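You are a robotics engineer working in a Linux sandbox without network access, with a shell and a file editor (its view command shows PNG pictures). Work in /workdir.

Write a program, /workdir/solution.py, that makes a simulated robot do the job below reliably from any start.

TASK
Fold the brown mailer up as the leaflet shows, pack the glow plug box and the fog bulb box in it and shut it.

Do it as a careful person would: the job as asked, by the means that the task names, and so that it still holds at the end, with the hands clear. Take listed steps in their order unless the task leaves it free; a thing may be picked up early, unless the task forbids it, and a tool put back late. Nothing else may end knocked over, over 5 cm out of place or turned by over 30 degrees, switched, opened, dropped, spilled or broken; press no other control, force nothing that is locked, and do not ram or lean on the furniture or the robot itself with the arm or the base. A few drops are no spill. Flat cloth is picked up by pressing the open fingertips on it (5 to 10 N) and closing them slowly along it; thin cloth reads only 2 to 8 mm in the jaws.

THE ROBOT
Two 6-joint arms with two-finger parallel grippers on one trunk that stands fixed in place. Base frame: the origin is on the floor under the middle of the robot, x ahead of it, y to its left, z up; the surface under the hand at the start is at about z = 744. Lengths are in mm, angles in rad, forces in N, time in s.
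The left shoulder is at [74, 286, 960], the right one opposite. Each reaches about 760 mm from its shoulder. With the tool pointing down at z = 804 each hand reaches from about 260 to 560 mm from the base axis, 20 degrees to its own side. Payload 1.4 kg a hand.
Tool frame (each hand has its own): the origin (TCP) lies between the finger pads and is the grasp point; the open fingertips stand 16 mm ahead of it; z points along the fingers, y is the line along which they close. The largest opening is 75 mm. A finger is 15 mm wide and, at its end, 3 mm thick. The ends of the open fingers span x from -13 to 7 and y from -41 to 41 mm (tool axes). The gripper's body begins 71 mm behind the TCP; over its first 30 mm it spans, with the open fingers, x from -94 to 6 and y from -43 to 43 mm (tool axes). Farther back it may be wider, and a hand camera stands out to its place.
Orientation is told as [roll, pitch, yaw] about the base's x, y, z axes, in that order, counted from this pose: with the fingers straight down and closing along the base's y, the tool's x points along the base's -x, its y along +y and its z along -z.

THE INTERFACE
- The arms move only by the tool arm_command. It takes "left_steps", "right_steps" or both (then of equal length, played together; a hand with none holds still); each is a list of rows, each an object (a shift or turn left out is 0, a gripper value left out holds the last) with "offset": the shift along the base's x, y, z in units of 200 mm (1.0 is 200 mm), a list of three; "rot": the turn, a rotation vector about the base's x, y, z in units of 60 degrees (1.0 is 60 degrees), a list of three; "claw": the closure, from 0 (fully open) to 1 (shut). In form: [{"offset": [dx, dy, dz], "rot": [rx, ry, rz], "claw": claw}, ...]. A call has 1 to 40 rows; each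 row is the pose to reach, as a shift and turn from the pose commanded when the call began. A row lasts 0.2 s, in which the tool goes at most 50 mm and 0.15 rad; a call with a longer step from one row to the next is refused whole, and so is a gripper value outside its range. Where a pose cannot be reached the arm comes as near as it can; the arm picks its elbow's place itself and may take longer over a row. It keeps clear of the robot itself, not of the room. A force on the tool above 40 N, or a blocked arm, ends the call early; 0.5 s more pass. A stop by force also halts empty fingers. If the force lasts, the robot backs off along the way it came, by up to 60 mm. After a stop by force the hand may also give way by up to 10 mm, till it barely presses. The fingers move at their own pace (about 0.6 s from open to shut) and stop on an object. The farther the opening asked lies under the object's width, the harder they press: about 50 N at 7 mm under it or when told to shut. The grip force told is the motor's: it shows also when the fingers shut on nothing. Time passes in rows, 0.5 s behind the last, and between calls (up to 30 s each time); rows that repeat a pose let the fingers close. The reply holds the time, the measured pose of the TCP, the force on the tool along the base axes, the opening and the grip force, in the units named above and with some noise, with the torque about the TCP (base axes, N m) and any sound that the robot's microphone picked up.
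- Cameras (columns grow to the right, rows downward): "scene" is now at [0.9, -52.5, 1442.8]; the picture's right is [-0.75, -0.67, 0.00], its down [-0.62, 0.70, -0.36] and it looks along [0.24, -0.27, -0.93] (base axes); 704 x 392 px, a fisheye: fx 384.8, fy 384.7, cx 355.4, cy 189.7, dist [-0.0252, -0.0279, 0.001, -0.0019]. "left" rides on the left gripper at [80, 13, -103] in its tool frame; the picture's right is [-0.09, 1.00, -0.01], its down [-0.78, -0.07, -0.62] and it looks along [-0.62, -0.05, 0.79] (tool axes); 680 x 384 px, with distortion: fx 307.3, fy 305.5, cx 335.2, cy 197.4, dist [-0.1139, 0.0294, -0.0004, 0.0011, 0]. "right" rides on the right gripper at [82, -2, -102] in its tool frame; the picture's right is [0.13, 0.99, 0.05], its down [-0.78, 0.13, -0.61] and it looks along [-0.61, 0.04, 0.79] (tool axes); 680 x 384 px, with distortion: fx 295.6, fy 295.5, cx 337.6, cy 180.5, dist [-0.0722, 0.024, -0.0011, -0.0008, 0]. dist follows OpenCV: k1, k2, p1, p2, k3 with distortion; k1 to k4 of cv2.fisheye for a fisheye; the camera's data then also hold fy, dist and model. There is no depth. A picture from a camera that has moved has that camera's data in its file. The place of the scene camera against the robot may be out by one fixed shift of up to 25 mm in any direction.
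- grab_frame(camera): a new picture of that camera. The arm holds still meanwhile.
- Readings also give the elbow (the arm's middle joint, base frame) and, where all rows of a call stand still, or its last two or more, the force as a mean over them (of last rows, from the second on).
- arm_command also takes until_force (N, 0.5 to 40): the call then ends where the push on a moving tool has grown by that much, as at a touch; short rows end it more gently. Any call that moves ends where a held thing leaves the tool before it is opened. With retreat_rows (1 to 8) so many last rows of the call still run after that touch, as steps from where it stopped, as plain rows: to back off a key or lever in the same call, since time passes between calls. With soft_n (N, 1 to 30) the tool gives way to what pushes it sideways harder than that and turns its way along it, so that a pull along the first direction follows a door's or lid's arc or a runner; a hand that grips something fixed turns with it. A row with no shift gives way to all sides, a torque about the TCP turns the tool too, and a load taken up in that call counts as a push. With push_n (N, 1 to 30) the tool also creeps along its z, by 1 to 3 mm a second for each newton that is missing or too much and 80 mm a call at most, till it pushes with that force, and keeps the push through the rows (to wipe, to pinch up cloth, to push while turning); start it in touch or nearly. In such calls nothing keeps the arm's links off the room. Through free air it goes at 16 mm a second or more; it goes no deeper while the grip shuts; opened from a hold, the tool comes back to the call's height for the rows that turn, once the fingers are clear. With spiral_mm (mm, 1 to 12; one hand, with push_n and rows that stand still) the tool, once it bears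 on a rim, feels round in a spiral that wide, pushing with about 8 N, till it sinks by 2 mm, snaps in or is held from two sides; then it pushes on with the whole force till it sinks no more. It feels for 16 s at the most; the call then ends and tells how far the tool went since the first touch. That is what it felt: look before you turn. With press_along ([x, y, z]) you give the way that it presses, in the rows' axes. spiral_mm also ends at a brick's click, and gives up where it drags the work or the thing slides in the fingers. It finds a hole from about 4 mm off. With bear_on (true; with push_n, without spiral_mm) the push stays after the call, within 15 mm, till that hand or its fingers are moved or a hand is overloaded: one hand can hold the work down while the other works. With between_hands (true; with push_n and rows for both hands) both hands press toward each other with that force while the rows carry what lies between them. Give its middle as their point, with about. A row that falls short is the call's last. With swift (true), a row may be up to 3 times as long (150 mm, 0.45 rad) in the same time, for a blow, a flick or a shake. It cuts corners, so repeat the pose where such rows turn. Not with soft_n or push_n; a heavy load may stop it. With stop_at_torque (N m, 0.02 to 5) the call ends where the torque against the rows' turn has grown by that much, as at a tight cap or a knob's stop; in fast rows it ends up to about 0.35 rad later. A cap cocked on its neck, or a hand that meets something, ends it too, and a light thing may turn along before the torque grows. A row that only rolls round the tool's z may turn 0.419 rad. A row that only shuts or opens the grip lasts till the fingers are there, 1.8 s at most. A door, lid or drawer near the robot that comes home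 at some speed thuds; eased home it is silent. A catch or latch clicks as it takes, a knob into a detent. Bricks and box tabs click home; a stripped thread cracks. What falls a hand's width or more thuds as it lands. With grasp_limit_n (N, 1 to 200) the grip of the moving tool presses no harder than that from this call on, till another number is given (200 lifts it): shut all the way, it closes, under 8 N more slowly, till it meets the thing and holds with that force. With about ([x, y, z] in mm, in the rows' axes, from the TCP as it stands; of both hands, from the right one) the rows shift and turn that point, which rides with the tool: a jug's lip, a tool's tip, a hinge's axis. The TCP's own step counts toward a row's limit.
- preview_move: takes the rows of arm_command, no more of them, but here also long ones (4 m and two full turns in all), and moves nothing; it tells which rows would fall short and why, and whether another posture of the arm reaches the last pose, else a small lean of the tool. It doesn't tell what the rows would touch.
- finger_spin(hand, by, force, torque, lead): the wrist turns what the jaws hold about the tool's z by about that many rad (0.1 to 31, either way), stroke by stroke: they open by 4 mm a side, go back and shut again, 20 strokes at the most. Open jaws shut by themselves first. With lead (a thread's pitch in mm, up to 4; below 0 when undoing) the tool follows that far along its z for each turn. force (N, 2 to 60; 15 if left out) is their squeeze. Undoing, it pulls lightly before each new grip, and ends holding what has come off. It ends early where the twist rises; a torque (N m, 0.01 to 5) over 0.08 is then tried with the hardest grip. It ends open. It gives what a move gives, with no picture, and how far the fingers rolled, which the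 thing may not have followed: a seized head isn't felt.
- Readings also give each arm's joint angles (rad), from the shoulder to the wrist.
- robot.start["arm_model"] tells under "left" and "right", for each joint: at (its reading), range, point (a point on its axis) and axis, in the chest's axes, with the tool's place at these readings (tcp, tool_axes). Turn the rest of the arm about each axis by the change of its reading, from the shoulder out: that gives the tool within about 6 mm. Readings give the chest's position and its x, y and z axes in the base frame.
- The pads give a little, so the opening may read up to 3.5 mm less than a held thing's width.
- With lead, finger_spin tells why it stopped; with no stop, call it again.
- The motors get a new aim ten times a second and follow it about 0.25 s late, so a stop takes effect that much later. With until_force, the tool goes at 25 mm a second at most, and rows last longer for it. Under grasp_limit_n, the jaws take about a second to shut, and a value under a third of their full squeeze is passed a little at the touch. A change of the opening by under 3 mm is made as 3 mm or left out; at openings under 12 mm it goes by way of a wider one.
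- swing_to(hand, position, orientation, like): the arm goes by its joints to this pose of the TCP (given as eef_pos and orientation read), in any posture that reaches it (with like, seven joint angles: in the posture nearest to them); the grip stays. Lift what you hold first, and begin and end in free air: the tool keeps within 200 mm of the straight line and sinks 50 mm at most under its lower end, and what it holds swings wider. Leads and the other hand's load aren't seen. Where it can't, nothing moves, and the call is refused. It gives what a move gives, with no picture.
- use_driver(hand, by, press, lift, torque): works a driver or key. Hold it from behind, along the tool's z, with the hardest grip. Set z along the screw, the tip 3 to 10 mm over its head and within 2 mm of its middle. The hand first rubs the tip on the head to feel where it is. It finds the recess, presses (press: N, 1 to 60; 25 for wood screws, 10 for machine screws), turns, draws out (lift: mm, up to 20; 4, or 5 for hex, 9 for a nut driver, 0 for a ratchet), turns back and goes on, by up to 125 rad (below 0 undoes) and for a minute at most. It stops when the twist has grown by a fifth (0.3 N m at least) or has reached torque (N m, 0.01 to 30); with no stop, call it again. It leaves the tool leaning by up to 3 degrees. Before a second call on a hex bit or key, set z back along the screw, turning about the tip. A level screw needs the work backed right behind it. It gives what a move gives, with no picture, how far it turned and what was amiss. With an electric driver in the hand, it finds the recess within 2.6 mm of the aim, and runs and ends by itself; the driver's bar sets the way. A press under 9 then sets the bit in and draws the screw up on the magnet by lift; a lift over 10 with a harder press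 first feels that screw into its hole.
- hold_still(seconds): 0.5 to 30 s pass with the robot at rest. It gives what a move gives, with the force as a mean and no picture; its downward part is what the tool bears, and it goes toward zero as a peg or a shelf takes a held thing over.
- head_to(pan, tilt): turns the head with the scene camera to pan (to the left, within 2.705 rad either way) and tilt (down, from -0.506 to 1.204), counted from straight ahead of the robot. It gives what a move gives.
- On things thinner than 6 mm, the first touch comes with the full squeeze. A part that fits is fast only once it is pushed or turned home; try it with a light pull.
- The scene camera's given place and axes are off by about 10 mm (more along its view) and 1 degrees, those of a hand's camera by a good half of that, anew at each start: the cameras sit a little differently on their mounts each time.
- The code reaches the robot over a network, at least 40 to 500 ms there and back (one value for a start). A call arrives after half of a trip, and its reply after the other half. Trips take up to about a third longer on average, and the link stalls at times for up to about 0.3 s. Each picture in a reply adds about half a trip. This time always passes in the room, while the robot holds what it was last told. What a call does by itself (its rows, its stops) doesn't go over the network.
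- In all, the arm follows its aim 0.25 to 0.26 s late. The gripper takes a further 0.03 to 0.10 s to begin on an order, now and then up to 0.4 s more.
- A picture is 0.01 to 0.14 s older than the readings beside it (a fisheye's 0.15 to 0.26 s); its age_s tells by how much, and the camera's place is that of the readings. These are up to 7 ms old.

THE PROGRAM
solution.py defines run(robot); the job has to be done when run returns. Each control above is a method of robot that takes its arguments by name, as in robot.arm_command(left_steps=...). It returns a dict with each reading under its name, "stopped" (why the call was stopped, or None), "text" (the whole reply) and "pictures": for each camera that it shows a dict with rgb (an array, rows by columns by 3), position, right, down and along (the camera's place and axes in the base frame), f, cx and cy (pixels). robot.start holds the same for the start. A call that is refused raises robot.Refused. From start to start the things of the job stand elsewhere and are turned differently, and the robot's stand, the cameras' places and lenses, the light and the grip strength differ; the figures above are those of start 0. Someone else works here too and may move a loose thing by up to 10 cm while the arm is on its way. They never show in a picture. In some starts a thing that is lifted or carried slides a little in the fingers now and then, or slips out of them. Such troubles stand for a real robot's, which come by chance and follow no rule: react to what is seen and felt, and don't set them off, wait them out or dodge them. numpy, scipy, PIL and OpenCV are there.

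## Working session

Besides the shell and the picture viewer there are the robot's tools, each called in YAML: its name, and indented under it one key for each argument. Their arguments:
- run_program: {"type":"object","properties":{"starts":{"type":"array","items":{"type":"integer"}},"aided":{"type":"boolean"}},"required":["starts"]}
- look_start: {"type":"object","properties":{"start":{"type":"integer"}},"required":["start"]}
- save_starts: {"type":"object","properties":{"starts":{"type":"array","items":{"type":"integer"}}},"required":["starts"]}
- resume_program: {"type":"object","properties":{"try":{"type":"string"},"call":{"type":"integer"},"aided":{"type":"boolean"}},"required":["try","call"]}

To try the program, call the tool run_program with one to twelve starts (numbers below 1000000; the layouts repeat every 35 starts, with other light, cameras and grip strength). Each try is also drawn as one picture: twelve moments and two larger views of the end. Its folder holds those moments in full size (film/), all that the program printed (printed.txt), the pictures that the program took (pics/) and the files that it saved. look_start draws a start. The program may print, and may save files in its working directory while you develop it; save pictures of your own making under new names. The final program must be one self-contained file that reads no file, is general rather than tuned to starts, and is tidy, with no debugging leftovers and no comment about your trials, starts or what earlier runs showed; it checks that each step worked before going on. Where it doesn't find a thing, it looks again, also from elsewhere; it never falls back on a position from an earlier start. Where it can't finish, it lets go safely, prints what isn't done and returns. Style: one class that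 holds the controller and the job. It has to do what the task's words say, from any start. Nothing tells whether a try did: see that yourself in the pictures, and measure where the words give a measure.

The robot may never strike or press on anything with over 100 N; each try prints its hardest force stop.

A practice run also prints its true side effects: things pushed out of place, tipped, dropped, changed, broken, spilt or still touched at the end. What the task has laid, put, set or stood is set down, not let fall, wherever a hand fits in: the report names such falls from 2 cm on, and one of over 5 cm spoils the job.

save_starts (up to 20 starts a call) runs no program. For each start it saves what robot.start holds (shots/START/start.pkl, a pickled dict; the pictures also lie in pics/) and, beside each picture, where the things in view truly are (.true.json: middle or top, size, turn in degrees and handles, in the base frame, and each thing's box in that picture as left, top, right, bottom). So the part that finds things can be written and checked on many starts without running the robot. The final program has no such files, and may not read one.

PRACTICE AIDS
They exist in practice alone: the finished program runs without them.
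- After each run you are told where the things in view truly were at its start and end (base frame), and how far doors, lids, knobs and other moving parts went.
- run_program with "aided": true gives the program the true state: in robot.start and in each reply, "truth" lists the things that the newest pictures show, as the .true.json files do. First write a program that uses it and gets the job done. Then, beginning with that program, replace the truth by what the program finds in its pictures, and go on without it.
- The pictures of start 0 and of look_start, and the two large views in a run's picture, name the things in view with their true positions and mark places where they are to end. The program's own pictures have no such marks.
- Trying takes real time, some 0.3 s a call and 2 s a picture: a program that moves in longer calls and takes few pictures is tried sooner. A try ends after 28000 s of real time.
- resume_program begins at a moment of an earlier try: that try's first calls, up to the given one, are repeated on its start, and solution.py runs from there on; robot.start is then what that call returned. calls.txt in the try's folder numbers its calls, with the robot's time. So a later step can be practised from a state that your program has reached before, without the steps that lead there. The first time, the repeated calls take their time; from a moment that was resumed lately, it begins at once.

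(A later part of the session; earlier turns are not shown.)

View /workdir/tmp/sheet0.png

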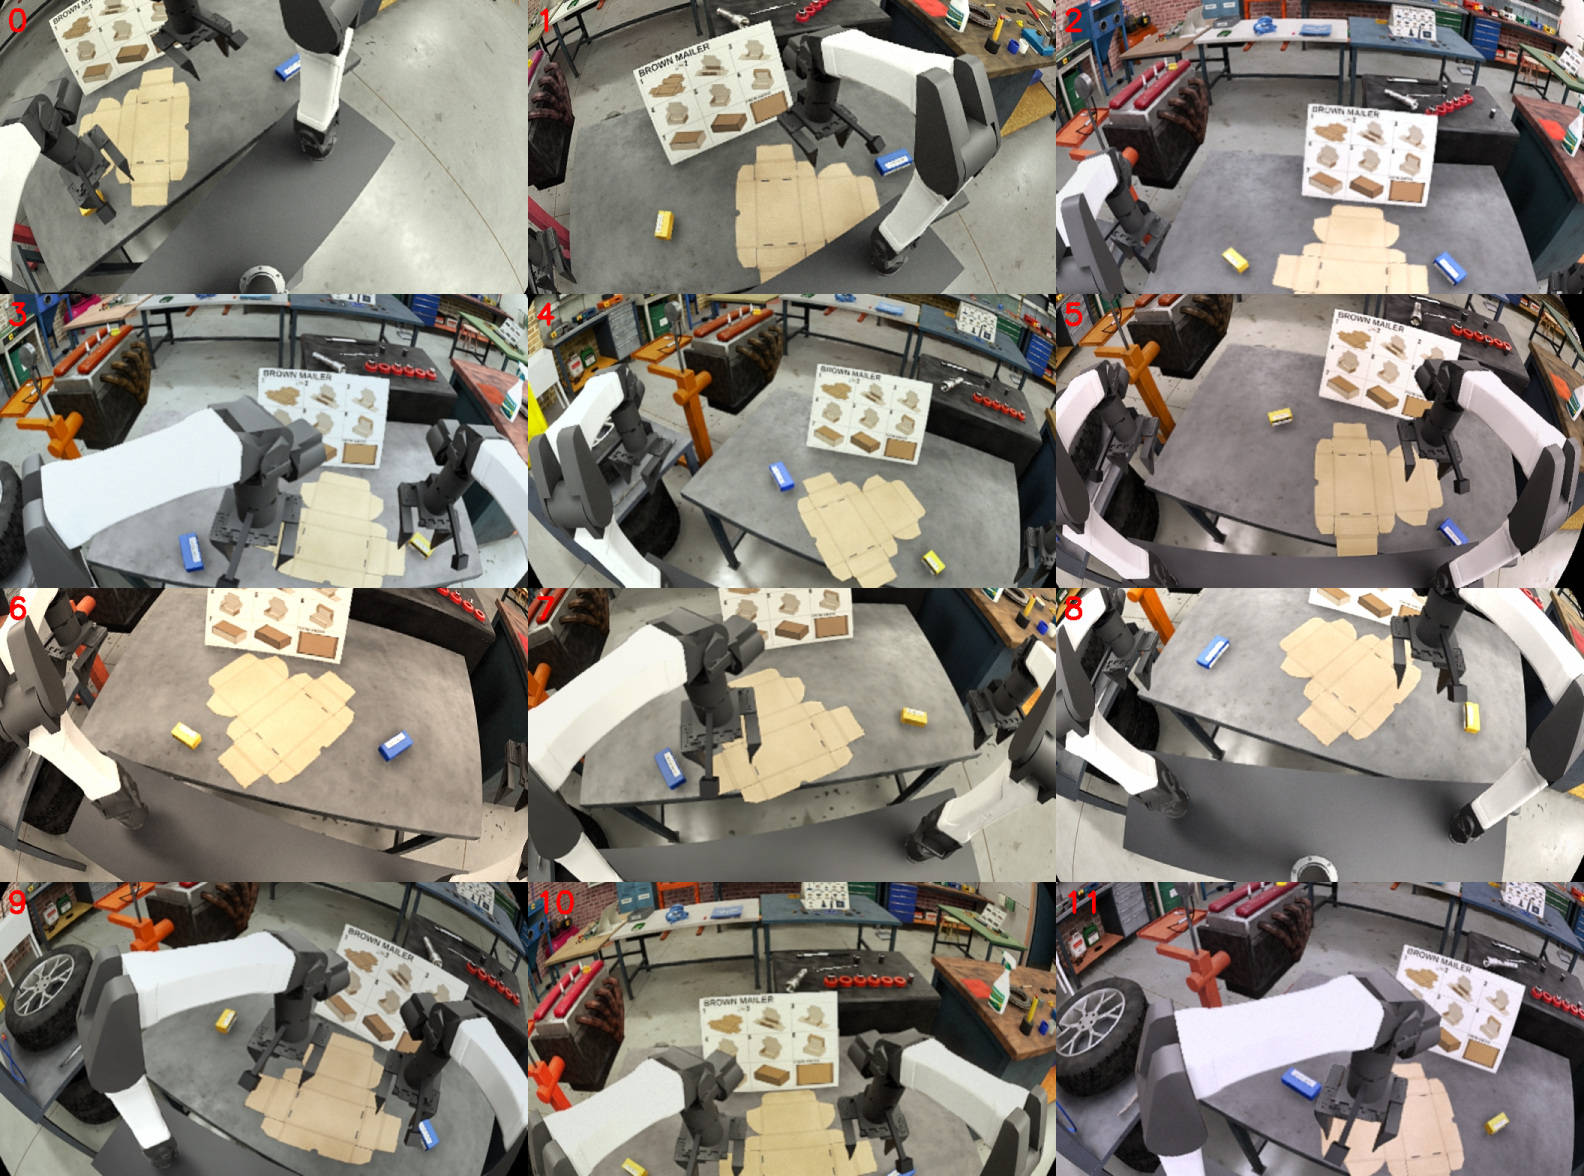

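```bash
cd /workdir; python3 - <<'E'
import pickle, cv2, numpy as np
ims=[]
for s in [2,4,1,10]:
    d=pickle.load(open(f'shots/{s}/start.pkl','rb'))
    ims.append(np.hstack([d['pictures'][c]['rgb'][::-1,::-1,::-1] for c in ['left','right']]))
cv2.imwrite('tmp/a.png',np.vstack(ims))
E
python3 - <<'E'
import json
for s in [2,6]:
  for c in ['scene','left','right']:
    print(s,c)
    for t in json.load(open(f'/workdir/shots/{s}/pics/000_{c}.true.json'))['things']: print('  ',t)
E
```

```text
2 scene
   {'name': 'brown mailer', 'centre': [477.0, 58.0, 750.0], 'size': [196.0, 113.0, 3.0], 'yaw': -82.0, 'tilt': 0, 'foot_top_z': [748.0, 751.0], 'box': [344, 340, 449, 403]}
   {'name': 'glow plug box', 'centre': [550.0, -215.0, 761.0], 'size': [103.0, 46.0, 25.0], 'yaw': -134.0, 'tilt': 0, 'foot_top_z': [748.0, 774.0], 'box': [497, 329, 555, 387]}
   {'name': 'brown mailer inside', 'top': [481.0, 59.0, 751.0], 'size': [152.0, 86.0], 'yaw': -82.0}
   {'name': 'fog bulb box', 'centre': [429.0, 381.0, 761.0], 'size': [71.0, 36.0, 26.0], 'yaw': -113.0, 'tilt': 0, 'foot_top_z': [748.0, 774.0], 'box': [221, 330, 258, 365]}
   {'name': 'brown mailer left inner wall', 'centre': [450.0, 240.0, 750.0], 'handles': [[448.0, 258.0, 750.0]], 'moves': 'turns', 'axis': [0.99, 0.14, 0.0], 'pivot': [454.0, 215.0, 750.0], 'now': 0.0, 'shut_open': [90.0, 0.0], 'box': [288, 338, 323, 386]}
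   {'name': 'brown mailer left wall top', 'centre': [455.0, 211.0, 750.0], 'moves': 'turns', 'axis': [0.99, 0.14, 0.0], 'pivot': [455.0, 208.0, 750.0], 'now': 0.0, 'shut_open': [90.0, 0.0], 'box': [314, 342, 326, 386]}
   {'name': 'brown mailer left front ear', 'centre': [379.0, 165.0, 750.0], 'handles': [[380.0, 185.0, 750.0]], 'moves': 'turns', 'axis': [0.99, 0.14, 0.0], 'pivot': [380.0, 140.0, 750.0], 'now': -0.0, 'shut_open': [90.0, 0.0], 'box': [316, 389, 346, 412]}
   {'name': 'brown mailer right inner wall', 'centre': [503.0, -124.0, 750.0], 'handles': [[505.0, -142.0, 750.0]], 'moves': 'turns', 'axis': [-0.99, -0.14, 0.0], 'pivot': [499.0, -98.0, 750.0], 'now': 0.0, 'shut_open': [90.0, 0.0], 'box': [465, 350, 504, 400]}
   {'name': 'brown mailer right front ear', 'centre': [413.0, -72.0, 750.0], 'handles': [[419.0, -91.0, 750.0]], 'moves': 'turns', 'axis': [-0.99, -0.14, 0.0], 'pivot': [407.0, -48.0, 750.0], 'now': -0.0, 'shut_open': [90.0, 0.0], 'box': [439, 396, 470, 421]}
   {'name': 'brown mailer left outer wall', 'centre': [459.0, 182.0, 750.0], 'moves': 'turns', 'axis': [0.99, 0.14, 0.0], 'pivot': [463.0, 155.0, 750.0], 'now': -0.0, 'shut_open': [90.0, 0.0], 'box': [315, 341, 351, 390]}
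2 left
   {'name': 'brown mailer', 'centre': [477.0, 58.0, 750.0], 'size': [196.0, 113.0, 3.0], 'yaw': -82.0, 'tilt': 0, 'foot_top_z': [748.0, 751.0], 'box': [72, 201, 202, 265]}
   {'name': 'glow plug box', 'centre': [550.0, -215.0, 761.0], 'size': [103.0, 46.0, 25.0], 'yaw': -134.0, 'tilt': 0, 'foot_top_z': [748.0, 774.0], 'box': [17, 258, 83, 292]}
   {'name': 'brown mailer inside', 'top': [481.0, 59.0, 751.0], 'size': [152.0, 86.0], 'yaw': -82.0}
   {'name': 'fog bulb box', 'centre': [429.0, 381.0, 761.0], 'size': [71.0, 36.0, 26.0], 'yaw': -113.0, 'tilt': 0, 'foot_top_z': [748.0, 774.0], 'box': [299, 181, 327, 213]}
   {'name': 'brown mailer left inner wall', 'centre': [450.0, 240.0, 750.0], 'handles': [[448.0, 258.0, 750.0]], 'moves': 'turns', 'axis': [0.99, 0.14, 0.0], 'pivot': [454.0, 215.0, 750.0], 'now': 0.0, 'shut_open': [90.0, 0.0], 'box': [185, 186, 240, 233]}
   {'name': 'brown mailer left wall top', 'centre': [455.0, 211.0, 750.0], 'moves': 'turns', 'axis': [0.99, 0.14, 0.0], 'pivot': [455.0, 208.0, 750.0], 'now': 0.0, 'shut_open': [90.0, 0.0], 'box': [182, 194, 224, 235]}
   {'name': 'brown mailer left front ear', 'centre': [379.0, 165.0, 750.0], 'handles': [[380.0, 185.0, 750.0]], 'moves': 'turns', 'axis': [0.99, 0.14, 0.0], 'pivot': [380.0, 140.0, 750.0], 'now': -0.0, 'shut_open': [90.0, 0.0], 'box': [128, 175, 176, 202]}
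   {'name': 'brown mailer right inner wall', 'centre': [503.0, -124.0, 750.0], 'handles': [[505.0, -142.0, 750.0]], 'moves': 'turns', 'axis': [-0.99, -0.14, 0.0], 'pivot': [499.0, -98.0, 750.0], 'now': 0.0, 'shut_open': [90.0, 0.0], 'box': [37, 235, 103, 271]}
   {'name': 'brown mailer right front ear', 'centre': [413.0, -72.0, 750.0], 'handles': [[419.0, -91.0, 750.0]], 'moves': 'turns', 'axis': [-0.99, -0.14, 0.0], 'pivot': [407.0, -48.0, 750.0], 'now': -0.0, 'shut_open': [90.0, 0.0], 'box': [36, 209, 72, 233]}
   {'name': 'brown mailer left outer wall', 'centre': [459.0, 182.0, 750.0], 'moves': 'turns', 'axis': [0.99, 0.14, 0.0], 'pivot': [463.0, 155.0, 750.0], 'now': -0.0, 'shut_open': [90.0, 0.0], 'box': [155, 193, 222, 244]}
2 right
   {'name': 'brown mailer', 'centre': [477.0, 58.0, 750.0], 'size': [196.0, 113.0, 3.0], 'yaw': -82.0, 'tilt': 0, 'foot_top_z': [748.0, 751.0], 'box': [608, 153, 686, 226]}
   {'name': 'glow plug box', 'centre': [550.0, -215.0, 761.0], 'size': [103.0, 46.0, 25.0], 'yaw': -134.0, 'tilt': 0, 'foot_top_z': [748.0, 774.0]}
   {'name': 'brown mailer inside', 'top': [481.0, 59.0, 751.0], 'size': [152.0, 86.0], 'yaw': -82.0}
   {'name': 'fog bulb box', 'centre': [429.0, 381.0, 761.0], 'size': [71.0, 36.0, 26.0], 'yaw': -113.0, 'tilt': 0, 'foot_top_z': [748.0, 774.0]}
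   {'name': 'brown mailer left inner wall', 'centre': [450.0, 240.0, 750.0], 'handles': [[448.0, 258.0, 750.0]], 'moves': 'turns', 'axis': [0.99, 0.14, 0.0], 'pivot': [454.0, 215.0, 750.0], 'now': 0.0, 'shut_open': [90.0, 0.0]}
   {'name': 'brown mailer left wall top', 'centre': [455.0, 211.0, 750.0], 'moves': 'turns', 'axis': [0.99, 0.14, 0.0], 'pivot': [455.0, 208.0, 750.0], 'now': 0.0, 'shut_open': [90.0, 0.0]}
   {'name': 'brown mailer left front ear', 'centre': [379.0, 165.0, 750.0], 'handles': [[380.0, 185.0, 750.0]], 'moves': 'turns', 'axis': [0.99, 0.14, 0.0], 'pivot': [380.0, 140.0, 750.0], 'now': -0.0, 'shut_open': [90.0, 0.0]}
   {'name': 'brown mailer right inner wall', 'centre': [503.0, -124.0, 750.0], 'handles': [[505.0, -142.0, 750.0]], 'moves': 'turns', 'axis': [-0.99, -0.14, 0.0], 'pivot': [499.0, -98.0, 750.0], 'now': 0.0, 'shut_open': [90.0, 0.0], 'box': [537, 173, 591, 237]}
   {'name': 'brown mailer right front ear', 'centre': [413.0, -72.0, 750.0], 'handles': [[419.0, -91.0, 750.0]], 'moves': 'turns', 'axis': [-0.99, -0.14, 0.0], 'pivot': [407.0, -48.0, 750.0], 'now': -0.0, 'shut_open': [90.0, 0.0], 'box': [599, 126, 653, 169]}
   {'name': 'brown mailer left outer wall', 'centre': [459.0, 182.0, 750.0], 'moves': 'turns', 'axis': [0.99, 0.14, 0.0], 'pivot': [463.0, 155.0, 750.0], 'now': -0.0, 'shut_open': [90.0, 0.0]}
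6 scene
   {'name': 'brown mailer', 'centre': [442.0, 80.0, 747.0], 'size': [196.0, 113.0, 3.0], 'yaw': -27.0, 'tilt': 0, 'foot_top_z': [746.0, 749.0], 'box': [333, 135, 446, 232]}
   {'name': 'glow plug box', 'centre': [469.0, -201.0, 758.0], 'size': [95.0, 43.0, 25.0], 'yaw': 140.0, 'tilt': 0, 'foot_top_z': [746.0, 770.0], 'box': [504, 190, 551, 232]}
   {'name': 'brown mailer inside', 'top': [444.0, 83.0, 749.0], 'size': [152.0, 86.0], 'yaw': -27.0}
   {'name': 'fog bulb box', 'centre': [303.0, 317.0, 759.0], 'size': [71.0, 36.0, 26.0], 'yaw': 77.0, 'tilt': 0, 'foot_top_z': [746.0, 772.0], 'box': [229, 180, 269, 217]}
   {'name': 'brown mailer left lid wing', 'centre': [422.0, 276.0, 747.0], 'handles': [[412.0, 294.0, 747.0]], 'moves': 'turns', 'axis': [0.45, 0.89, 0.0], 'pivot': [438.0, 264.0, 747.0], 'now': 0.0, 'shut_open': [90.0, 0.0], 'box': [276, 139, 319, 173]}
   {'name': 'brown mailer left back ear', 'centre': [372.0, 206.0, 747.0], 'handles': [[352.0, 212.0, 747.0]], 'moves': 'turns', 'axis': [0.45, 0.89, 0.0], 'pivot': [395.0, 197.0, 747.0], 'now': 0.0, 'shut_open': [90.0, 0.0], 'box': [302, 172, 333, 204]}
   {'name': 'brown mailer left inner wall', 'centre': [278.0, 162.0, 747.0], 'handles': [[261.0, 171.0, 747.0]], 'moves': 'turns', 'axis': [0.45, 0.89, 0.0], 'pivot': [301.0, 151.0, 747.0], 'now': 0.0, 'shut_open': [90.0, 0.0], 'box': [291, 211, 348, 269]}
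6 left
   {'name': 'brown mailer', 'centre': [442.0, 80.0, 747.0], 'size': [196.0, 113.0, 3.0], 'yaw': -27.0, 'tilt': 0, 'foot_top_z': [746.0, 749.0], 'box': [0, 155, 87, 268]}
   {'name': 'glow plug box', 'centre': [469.0, -201.0, 758.0], 'size': [95.0, 43.0, 25.0], 'yaw': 140.0, 'tilt': 0, 'foot_top_z': [746.0, 770.0]}
   {'name': 'brown mailer inside', 'top': [444.0, 83.0, 749.0], 'size': [152.0, 86.0], 'yaw': -27.0}
   {'name': 'fog bulb box', 'centre': [303.0, 317.0, 759.0], 'size': [71.0, 36.0, 26.0], 'yaw': 77.0, 'tilt': 0, 'foot_top_z': [746.0, 772.0], 'box': [125, 106, 195, 152]}
   {'name': 'brown mailer left lid wing', 'centre': [422.0, 276.0, 747.0], 'handles': [[412.0, 294.0, 747.0]], 'moves': 'turns', 'axis': [0.45, 0.89, 0.0], 'pivot': [438.0, 264.0, 747.0], 'now': 0.0, 'shut_open': [90.0, 0.0], 'box': [125, 187, 193, 222]}
   {'name': 'brown mailer left back ear', 'centre': [372.0, 206.0, 747.0], 'handles': [[352.0, 212.0, 747.0]], 'moves': 'turns', 'axis': [0.45, 0.89, 0.0], 'pivot': [395.0, 197.0, 747.0], 'now': 0.0, 'shut_open': [90.0, 0.0], 'box': [87, 155, 122, 196]}
   {'name': 'brown mailer left inner wall', 'centre': [278.0, 162.0, 747.0], 'handles': [[261.0, 171.0, 747.0]], 'moves': 'turns', 'axis': [0.45, 0.89, 0.0], 'pivot': [301.0, 151.0, 747.0], 'now': 0.0, 'shut_open': [90.0, 0.0], 'box': [-8, 77, 88, 151]}
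6 right
   {'name': 'brown mailer', 'centre': [442.0, 80.0, 747.0], 'size': [196.0, 113.0, 3.0], 'yaw': -27.0, 'tilt': 0, 'foot_top_z': [746.0, 749.0], 'box': [546, 139, 698, 245]}
   {'name': 'glow plug box', 'centre': [469.0, -201.0, 758.0], 'size': [95.0, 43.0, 25.0], 'yaw': 140.0, 'tilt': 0, 'foot_top_z': [746.0, 770.0], 'box': [429, 176, 495, 227]}
   {'name': 'brown mailer inside', 'top': [444.0, 83.0, 749.0], 'size': [152.0, 86.0], 'yaw': -27.0}
   {'name': 'fog bulb box', 'centre': [303.0, 317.0, 759.0], 'size': [71.0, 36.0, 26.0], 'yaw': 77.0, 'tilt': 0, 'foot_top_z': [746.0, 772.0]}
   {'name': 'brown mailer left lid wing', 'centre': [422.0, 276.0, 747.0], 'handles': [[412.0, 294.0, 747.0]], 'moves': 'turns', 'axis': [0.45, 0.89, 0.0], 'pivot': [438.0, 264.0, 747.0], 'now': 0.0, 'shut_open': [90.0, 0.0]}
   {'name': 'brown mailer left back ear', 'centre': [372.0, 206.0, 747.0], 'handles': [[352.0, 212.0, 747.0]], 'moves': 'turns', 'axis': [0.45, 0.89, 0.0], 'pivot': [395.0, 197.0, 747.0], 'now': 0.0, 'shut_open': [90.0, 0.0]}
   {'name': 'brown mailer left inner wall', 'centre': [278.0, 162.0, 747.0], 'handles': [[261.0, 171.0, 747.0]], 'moves': 'turns', 'axis': [0.45, 0.89, 0.0], 'pivot': [301.0, 151.0, 747.0], 'now': 0.0, 'shut_open': [90.0, 0.0]}
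```

View /workdir/tmp/a.png

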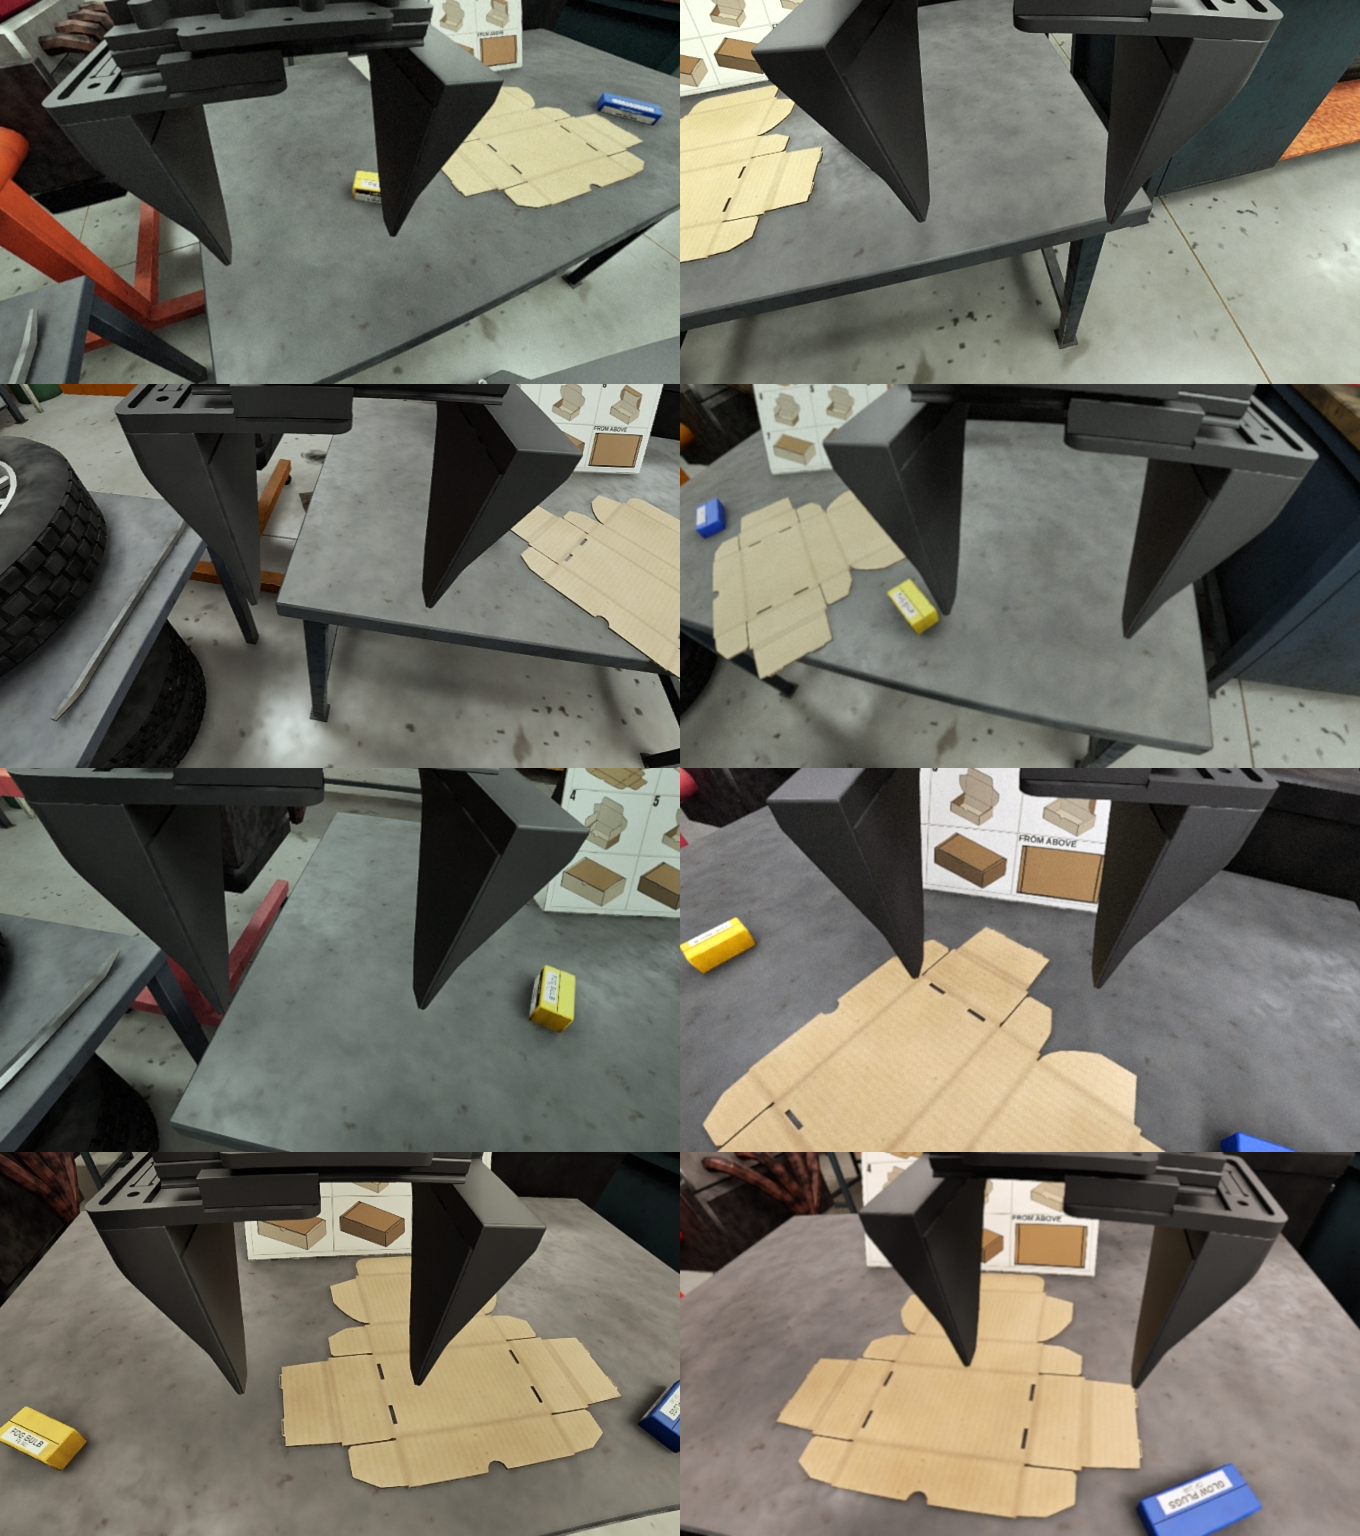

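```bash
cd /workdir; mkdir -p dev; cat > dev/base0.py <<'E'
import numpy as np, cv2, pickle
from scipy.spatial.transform import Rotation as Rot
DOWN=np.diag([-1.,1.,-1.])
def rpy(r,p,y): return Rot.from_euler('xyz',[r,p,y]).as_matrix()@DOWN
class Ctl:
    def __init__(s,robot):
        s.r=robot; s.last=robot.start; s.cmd={h:s.meas(h) for h in('left','right')}
    def meas(s,h): return np.array(s.last[h+'_eef_pos'],float), rpy(*s.last[h+'_orientation'])
    def move(s,claw=None,v=40,w=.13,**kw):
        tg={h:kw.pop(h) for h in('left','right') if h in kw}
        n=1
        d={}
        for h,(p,R) in tg.items():
            p0,R0=s.cmd[h]; dp=np.array(p)-p0; dr=Rot.from_matrix(R@R0.T).as_rotvec(); d[h]=(dp,dr)
            n=max(n,int(np.ceil(np.linalg.norm(dp)/v)),int(np.ceil(np.linalg.norm(dr)/w)))
        for h,(dp,dr) in d.items():
            rows=[{'offset':list(dp*(i+1)/n/200),'rot':list(dr*(i+1)/n/np.radians(60))} for i in range(n)]
            if claw is not None:
                for r in rows: r['claw']=claw
            kw[h+'_steps']=rows
        s.last=s.r.arm_command(**kw)
        for h in tg:
            s.cmd[h]=(np.array(tg[h][0],float),tg[h][1])
            p,R=s.meas(h)
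            print(h,'cmd',np.round(s.cmd[h][0],1),'err',np.round(p-s.cmd[h][0],1),np.round(np.degrees(Rot.from_matrix(R@s.cmd[h][1].T).as_rotvec()),1),'F',s.last[h+'_wrist_force'],s.last['stopped'],'t',s.last['time_s'],list(s.last.get('pictures',{})))
        return s.last
E
cat dev/base0.py > solution.py; cat >> solution.py <<'E'
def run(robot):
    c=Ctl(robot)
    print([m for m in dir(robot) if not m.startswith('_')])
    c.move(left=([300,330,980],rpy(0,0,0)),right=([300,-380,980],rpy(0,0,0)))
    print(c.last['text'])
    r=robot.head_to(pan=-0.1,tilt=0.9); print(r['text'])
    r=robot.grab_frame(camera='scene'); print(r['text'], r.keys())
    if 'truth' in r:
        for t in r['truth']: print(t)
    c.move(right=([560,-100,960],rpy(0,-0.6,0)))
    robot.grab_frame(camera='right')
    c.move(right=([660,-100,960],rpy(0,-0.8,0)))
    robot.grab_frame(camera='right')
    robot.grab_frame(camera='scene')
    c.move(right=([700,-100,960],rpy(0,-0.9,0)))
    robot.grab_frame(camera='right')
    c.move(right=([420,-73,930],rpy(0,0.35,0)))
    robot.grab_frame(camera='right')
    c.move(right=([480,-73,900],rpy(0,0.2,0)))
    robot.grab_frame(camera='right')
    c.move(right=([560,-73,840],rpy(0,0,0)))
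    robot.grab_frame(camera='right')
    c.move(right=([440,-200,820],rpy(0,0.1,0)))
    robot.grab_frame(camera='right')
    c.move(right=([440,-200,820],rpy(0,0.1,0)),claw=1)
    robot.grab_frame(camera='right')
    robot.grab_frame(camera='scene')
E
```

```text
(no output)
```

run_program:
  starts: [10]
  aided: true

```text
start 10: the program ran to its end; ended at 18 s after 21 calls; force stops 0; side effects: none; picture: runs/004_start10/film.png
truly, at the start (base frame, mm): brown mailer middle [429.0, -73.0, 749.0], turned -90.0 degrees; glow plug box middle [341.0, -331.0, 760.0], turned 115.0 degrees; brown mailer inside top [433.0, -73.0, 751.0], turned -90.0 degrees; fog bulb box middle [407.0, 386.0, 761.0], turned -118.0 degrees; brown mailer right front ear middle [348.0, -193.0, 749.0], turned to -0.0 degrees (shut 90.0, open 0.0); brown mailer left front ear middle [347.0, 46.0, 749.0], turned to -0.0 degrees (shut 90.0, open 0.0); brown mailer right outer wall middle [430.0, -198.0, 749.0], turned to -0.0 degrees (shut 90.0, open 0.0); brown mailer right wall top middle [430.0, -228.0, 749.0], turned to 0.0 degrees (shut 90.0, open 0.0); brown mailer right inner wall middle [430.0, -258.0, 749.0], turned to 0.0 degrees (shut 90.0, open 0.0); brown mailer left inner wall middle [429.0, 111.0, 749.0], turned to 0.0 degrees (shut 90.0, open 0.0); brown mailer left wall top middle [429.0, 81.0, 749.0], turned to 0.0 degrees (shut 90.0, open 0.0); brown mailer left outer wall middle [429.0, 52.0, 749.0], turned to -0.0 degrees (shut 90.0, open 0.0); brown mailer front wall middle [347.0, -74.0, 749.0], turned to 0.0 degrees (shut 90.0, open 0.0); brown mailer right back ear middle [511.0, -193.0, 749.0], turned to 0.0 degrees (shut 90.0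, open 0.0); brown mailer left back ear middle [511.0, 46.0, 749.0], turned to 0.0 degrees (shut 90.0, open 0.0); brown mailer back wall middle [512.0, -73.0, 749.0], turned to -0.0 degrees (shut 90.0, open 0.0)
truly, at the end (base frame, mm): brown mailer middle [429.0, -73.0, 749.0], turned -90.0 degrees; glow plug box middle [341.0, -331.0, 760.0], turned 115.0 degrees; brown mailer inside top [433.0, -73.0, 751.0], turned -90.0 degrees; fog bulb box middle [407.0, 386.0, 761.0], turned -118.0 degrees; brown mailer right lid wing middle [595.0, -179.0, 749.0], turned to 0.0 degrees (shut 90.0, open 0.0); brown mailer right back ear middle [511.0, -193.0, 749.0], turned to 0.0 degrees (shut 90.0, open 0.0); brown mailer right wall top middle [430.0, -228.0, 749.0], turned to 0.0 degrees (shut 90.0, open 0.0); brown mailer right inner wall middle [430.0, -258.0, 749.0], turned to 0.0 degrees (shut 90.0, open 0.0); brown mailer right outer wall middle [430.0, -198.0, 749.0], turned to -0.0 degrees (shut 90.0, open 0.0); brown mailer lid middle [594.0, -73.0, 749.0], turned to -0.0 degrees (shut 90.0, open 0.0); brown mailer back wall middle [512.0, -73.0, 749.0], turned to -0.0 degrees (shut 90.0, open 0.0); brown mailer tuck flap middle [672.0, -73.0, 749.0], turned to -0.0 degrees (shut 90.0, open 0.0); brown mailer right front ear middle [348.0, -193.0, 749.0], turned to -0.0 degrees (shut 90.0, open 0.0); mailer leaflet middle [799.0, -27.0, 880.0], turned -91.0 degrees; brown mailer left lid wing middle [595.0, 33.0, 749.0], turned to 0.0 degrees (shut 90.0, open 0.0); brown mailer front wall middle [347.0, -74.0, 749.0], turned to 0.0 degrees (shut 90.0, open 0.0)
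truly, parts that move: brown mailer right front ear turns from 90 (shut) to 0 (open) degrees: -0 at the start, -0 to -0 on the way, -0 at the end; brown mailer left front ear turns from 90 (shut) to 0 (open) degrees: -0 at the start, -0 to -0 on the way, -0 at the end; brown mailer right outer wall turns from 90 (shut) to 0 (open) degrees: -0 at the start, -0 to -0 on the way, -0 at the end; brown mailer right wall top turns from 90 (shut) to 0 (open) degrees: 0 at the start, 0 to 0 on the way, 0 at the end; brown mailer right inner wall turns from 90 (shut) to 0 (open) degrees: 0 at the start, 0 to 0 on the way, 0 at the end; brown mailer left inner wall turns from 90 (shut) to 0 (open) degrees: 0 at the start, 0 to 0 on the way, 0 at the end; brown mailer left wall top turns from 90 (shut) to 0 (open) degrees: 0 at the start, 0 to 0 on the way, 0 at the end; brown mailer left outer wall turns from 90 (shut) to 0 (open) degrees: -0 at the start, -0 to -0 on the way, -0 at the end
]}
{'name': 'brown mailer left inner wall', 'centre': [429.0, 111.0, 749.0], 'handles': [[429.0, 129.0, 749.0]], 'moves': 'turns', 'axis': [1.0, 0.0, 0.0], 'pivot': [429.0, 85.0, 749.0], 'now': 0.0, 'shut_open': [90.0, 0.0]}
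{'name': 'brown mailer left wall top', 'centre': [429.0, 81.0, 749.0], 'moves': 'turns', 'axis': [1.0, 0.0, 0.0], 'pivot': [429.0, 78.0, 749.0], 'now': 0.0, 'shut_open': [90.0, 0.0]}
{'name': 'brown mailer right back ear', 'centre': [511.0, -193.0, 749.0], 'handles': [[508.0, -213.0, 749.0]], 'moves': 'turns', 'axis': [-1.0, 0.0, 0.0], 'pivot': [513.0, -168.0, 749.0], 'now': 0.0, 'shut_open': [90.0, 0.0]}
{'name': 'brown mailer left front ear', 'centre': [347.0, 46.0, 749.0], 'handles': [[351.0, 66.0, 749.0]], 'moves': 'turns', 'axis': [1.0, 0.0, 0.0], 'pivot': [345.0, 21.0, 749.0], 'now': -0.0, 'shut_open': [90.0, 0.0]}
{'name': 'brown mailer left outer wall', 'centre': [429.0, 52.0, 749.0], 'moves': 'turns', 'axis': [1.0, 0.0, 0.0], 'pivot': [429.0, 25.0, 749.0], 'now': -0.0, 'shut_open': [90.0, 0.0]}
{'name': 'brown mailer front wall', 'centre': [347.0, -74.0, 749.0], 'moves': 'turns', 'axis': [0.0, 1.0, 0.0], 'pivot': [373.0, -74.0, 749.0], 'now': 0.0, 'shut_open': [90.0, 0.0]}
{'name': 'brown mailer left back ear', 'centre': [511.0, 46.0, 749.0], 'handles': [[507.0, 66.0, 749.0]], 'moves': 'turns', 'axis': [1.0, 0.0, 0.0], 'pivot': [513.0, 22.0, 749.0], 'now': 0.0, 'shut_open': [90.0, 0.0]}
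{'name': 'brown mailer right lid wing', 'centre': [595.0, -179.0, 749.0], 'handles': [[608.0, -196.0, 749.0]], 'moves': 'turns', 'axis': [-1.0, 0.0, 0.0], 'pivot': [592.0, -160.0, 749.0], 'now': 0.0, 'shut_open': [90.0, 0.0]}
right cmd [ 560. -100.  960.] err [-2.3 -0.6 -0.6] [0.2 1.  1.1] F [-2.3, -1.4, -1.0] None t 6.2 []
right cmd [ 660. -100.  960.] err [1.4 3.1 3.3] [ 1.4 -1.2 -0. ] F [-1.4, -0.2, 0.0] None t 7.8 []
right cmd [ 700. -100.  960.] err [-40.    2.1   1.8] [0.9 5.  0.2] F [-1.8, -0.1, 0.8] None t 9.3 []
right cmd [420. -73. 930.] err [230.3 -27.3  24.9] [  0.1 -64.1   0.2] F [2.5, 1.3, 0.1] None t 10.6 []
right cmd [480. -73. 900.] err [185.4 -27.5  44.8] [  0.3 -57.5  -0.1] F [-2.2, -0.5, 0.9] None t 11.8 []
right cmd [560. -73. 840.] err [139.6 -28.5  75.9] [  0.4 -51.2   0.3] F [-0.2, -0.5, -0.8] None t 13.2 []
right cmd [ 440. -200.  820.] err [139.7 -30.7  72.8] [ -0.5 -51.1  -0.8] F [2.6, -0.3, -0.5] None t 15.2 []
right cmd [ 440. -200.  820.] err [140.4 -29.3  74.4] [ -0.1 -51.9  -0.5] F [3.5, 0.8, 0.1] None t 17.3 []
```

```bash
cd /workdir/runs/004_start10; ls . pics film; cat calls.txt | cut -c1-250; grep -v "^{" printed.txt | cut -c1-400 | head -80
```

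```text
.:
calls.txt
film
film.png
pics
printed.txt
solution.py

film:
00_0s.png
01_0s.png
02_3s.png
03_3s.png
04_8s.png
05_8s.png
06_13s.png
07_13s.png
08_18s.png
09_18s.png
10_18s.png
11_18s.png

pics:
000_left.json
000_left.png
000_right.json
000_right.png
000_scene.json
000_scene.png
003_scene.json
003_scene.png
005_right.json
005_right.png
007_right.json
007_right.png
008_scene.json
008_scene.png
010_right.json
010_right.png
012_right.json
012_right.png
014_right.json
014_right.png
016_right.json
016_right.png
019_right.json
019_right.png
021_right.json
021_right.png
022_scene.json
022_scene.png
1 1.9 s arm_command
2 3.2 s head_to
3 3.4 s grab_frame
4 6.2 s arm_command
5 6.4 s grab_frame
6 7.8 s arm_command
7 8.0 s grab_frame
8 8.3 s grab_frame
9 9.3 s arm_command
10 9.5 s grab_frame
11 10.6 s arm_command
12 10.8 s grab_frame
13 11.8 s arm_command
14 12.0 s grab_frame
15 13.2 s arm_command
16 13.4 s grab_frame
17 15.2 s arm_command
18 15.4 s grab_frame
19 17.3 s arm_command
20 17.5 s grab_frame
21 17.8 s grab_frame
['Refused', 'start']
left cmd [300. 330. 980.] err [ 1.5 -1.7 -1. ] [0.2 0.  1.8] F [-0.3, 0.6, -1.7] None t 1.9 []
right cmd [ 300. -380.  980.] err [ 0.9  0.7 -1.5] [-0.1 -0.1 -1.4] F [0.2, 0.4, -0.9] None t 1.9 []
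time_s: 1.9
left_eef_pos: [301.5, 328.3, 979.0]
left_orientation: [0.003, 0.0, 0.032]
left_wrist_force: [-0.3, 0.6, -1.7]
left_torque: [-0.03, -0.01, 0.07]
left_gripper_width: 75.0
left_finger_force: 0.0
left_joint angles: [-0.101, 0.056, 0.0, 1.772, 1.314, 1.574, -0.068]
left_elbow: [95.0, 302.9, 1224.0]
right_eef_pos: [300.9, -379.3, 978.5]
right_orientation: [-0.002, -0.002, -0.024]
right_wrist_force: [0.2, 0.4, -0.9]
right_torque: [0.02, -0.04, -0.05]
right_gripper_width: 75.0
right_finger_force: 0.0
right_joint angles: [-0.276, 0.087, 0.0, 1.74, 1.312, 1.571, -0.251]
right_elbow: [102.2, -312.1, 1222.9]
left joints allow a turn about the tool's z of: [2.094, -2.269]
right joints allow a turn about the tool's z of: [2.443, -1.745]
chest position: [-0.0, 0.1, 960.1]
chest axes: [[1.0, 0.0, 0.0], [0.0, 1.0, 0.0], [0.0, 0.0, 1.0]]
head pan, tilt: [-0.073, 0.677]
time_s: 3.2
left_eef_pos: [300.5, 330.1, 979.2]
left_orientation: [0.004, 0.005, 0.012]
left_wrist_force: [-0.8, -0.8, -0.8]
left_torque: [0.02, -0.03, 0.01]
left_gripper_width: 75.0
left_finger_force: 0.1
left_joint angles: [-0.105, 0.056, 0.0, 1.772, 1.318, 1.576, -0.094]
left_elbow: [95.1, 304.1, 1223.9]
right_eef_pos: [300.0, -380.4, 978.6]
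right_orientation: [0.0, -0.001, -0.011]
right_wrist_force: [0.7, 0.0, -0.7]
right_torque: [-0.04, 0.0, 0.01]
right_gripper_width: 75.0
right_finger_force: 0.1
right_joint angles: [-0.278, 0.087, 0.0, 1.74, 1.314, 1.571, -0.267]
right_elbow: [101.0, -312.0, 1223.0]
chest position: [-0.0, 0.1, 960.1]
chest axes: [[1.0, 0.0, 0.0], [0.0, 1.0, 0.0], [0.0, 0.0, 1.0]]
head pan, tilt: [-0.099, 0.901]
taken dict_keys(['stopped', 'text', 'taken', 'truth', 'pictures'])
right cmd [ 560. -100.  960.] err [-2.3 -0.6 -0.6] [0.2 1.  1.1] F [-2.3, -1.4, -1.0] None t 6.2 []
right cmd [ 660. -100.  960.] err [1.4 3.1 3.3] [ 1.4 -1.2 -0. ] F [-1.4, -0.2, 0.0] None t 7.8 []
right cmd [ 700. -100.  960.] err [-40.    2.1   1.8] [0.9 5.  0.2] F [-1.8, -0.1, 0.8] None t 9.3 []
right cmd [420. -73. 930.] err [230.3 -27.3  24.9] [  0.1 -64.1   0.2] F [2.5, 1.3, 0.1] None t 10.6 []
right cmd [480. -73. 900.] err [185.4 -27.5  44.8] [  0.3 -57.5  -0.1] F [-2.2, -0.5, 0.9] None t 11.8 []
right cmd [560. -73. 840.] err [139.6 -28.5  75.9] [  0.4 -51.2   0.3] F [-0.2, -0.5, -0.8] None t 13.2 []
right cmd [ 440. -200.  820.] err [139.7 -30.7  72.8] [ -0.5 -51.1  -0.8] F [2.6, -0.3, -0.5] None t 15.2 []
right cmd [ 440. -200.  820.] err [140.4 -29.3  74.4] [ -0.1 -51.9  -0.5] F [3.5, 0.8, 0.1] None t 17.3 []
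```

View /workdir/runs/004_start10/film.png

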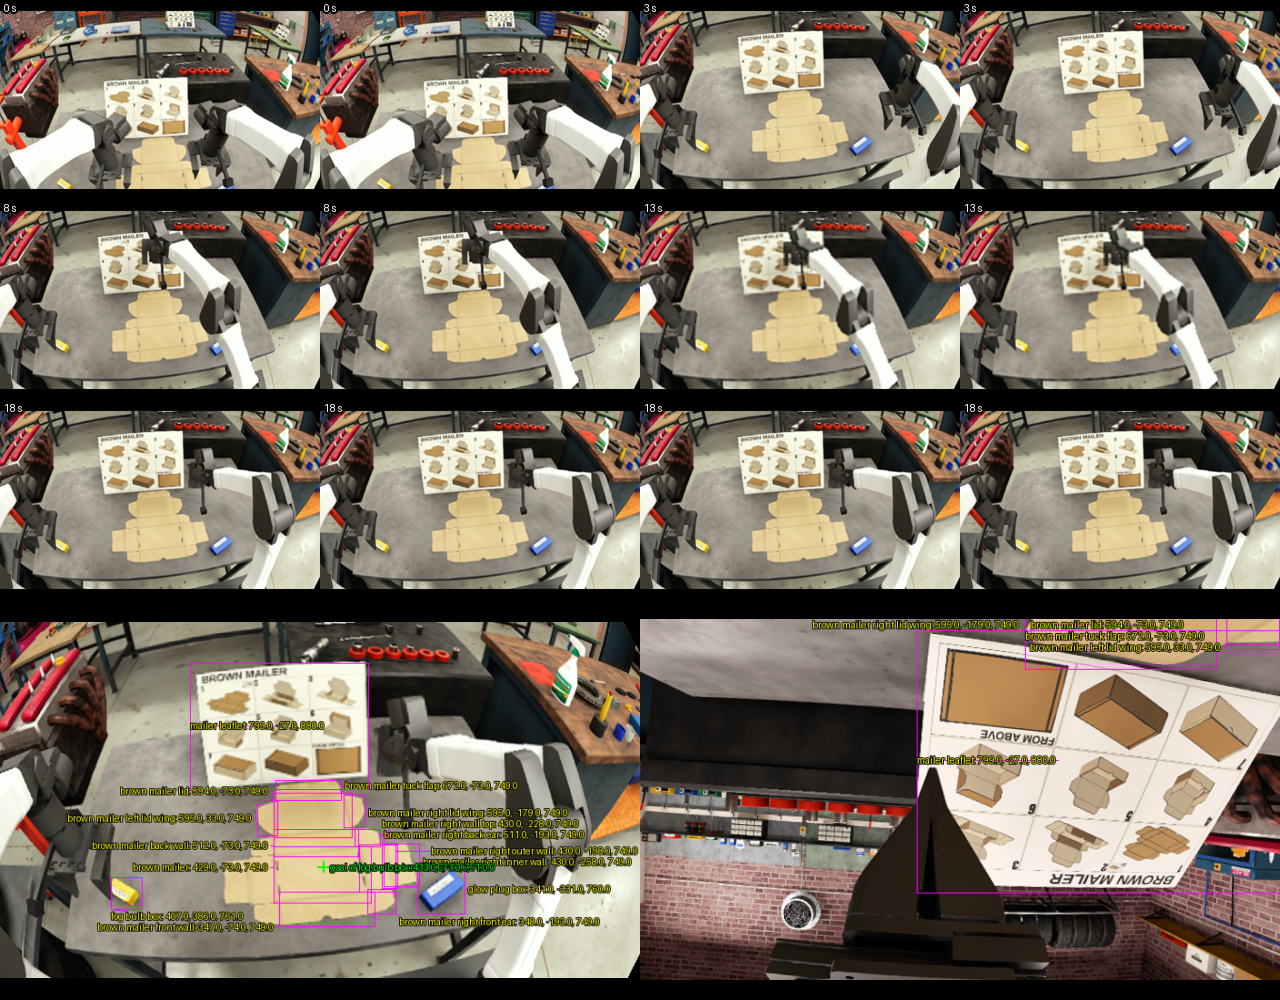

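```bash
cd /workdir; cat > tmp/mos.py <<'E'
import sys, cv2, numpy as np, os
# usage: mos.py out cols scale files...
out,cols,sc=sys.argv[1],int(sys.argv[2]),float(sys.argv[3])
ims=[]
for f in sys.argv[4:]:
    im=cv2.imread(f)
    if ('left' in os.path.basename(f) or 'right' in os.path.basename(f)): im=im[::-1,::-1]
    im=cv2.resize(im,(int(680*sc),int(384*sc)),interpolation=cv2.INTER_CUBIC if sc>1 else cv2.INTER_AREA)
    cv2.putText(im,os.path.basename(f)[:-4],(5,18),0,.55,(0,0,255),2)
    ims.append(im)
while len(ims)%cols: ims.append(ims[0]*0)
cv2.imwrite(out,np.vstack([np.hstack(ims[i:i+cols]) for i in range(0,len(ims),cols)]))
E
P=runs/004_start10/pics; python3 tmp/mos.py tmp/a.png 1 2.2 $P/005_right.png $P/007_right.png
```

```text
(no output)
```

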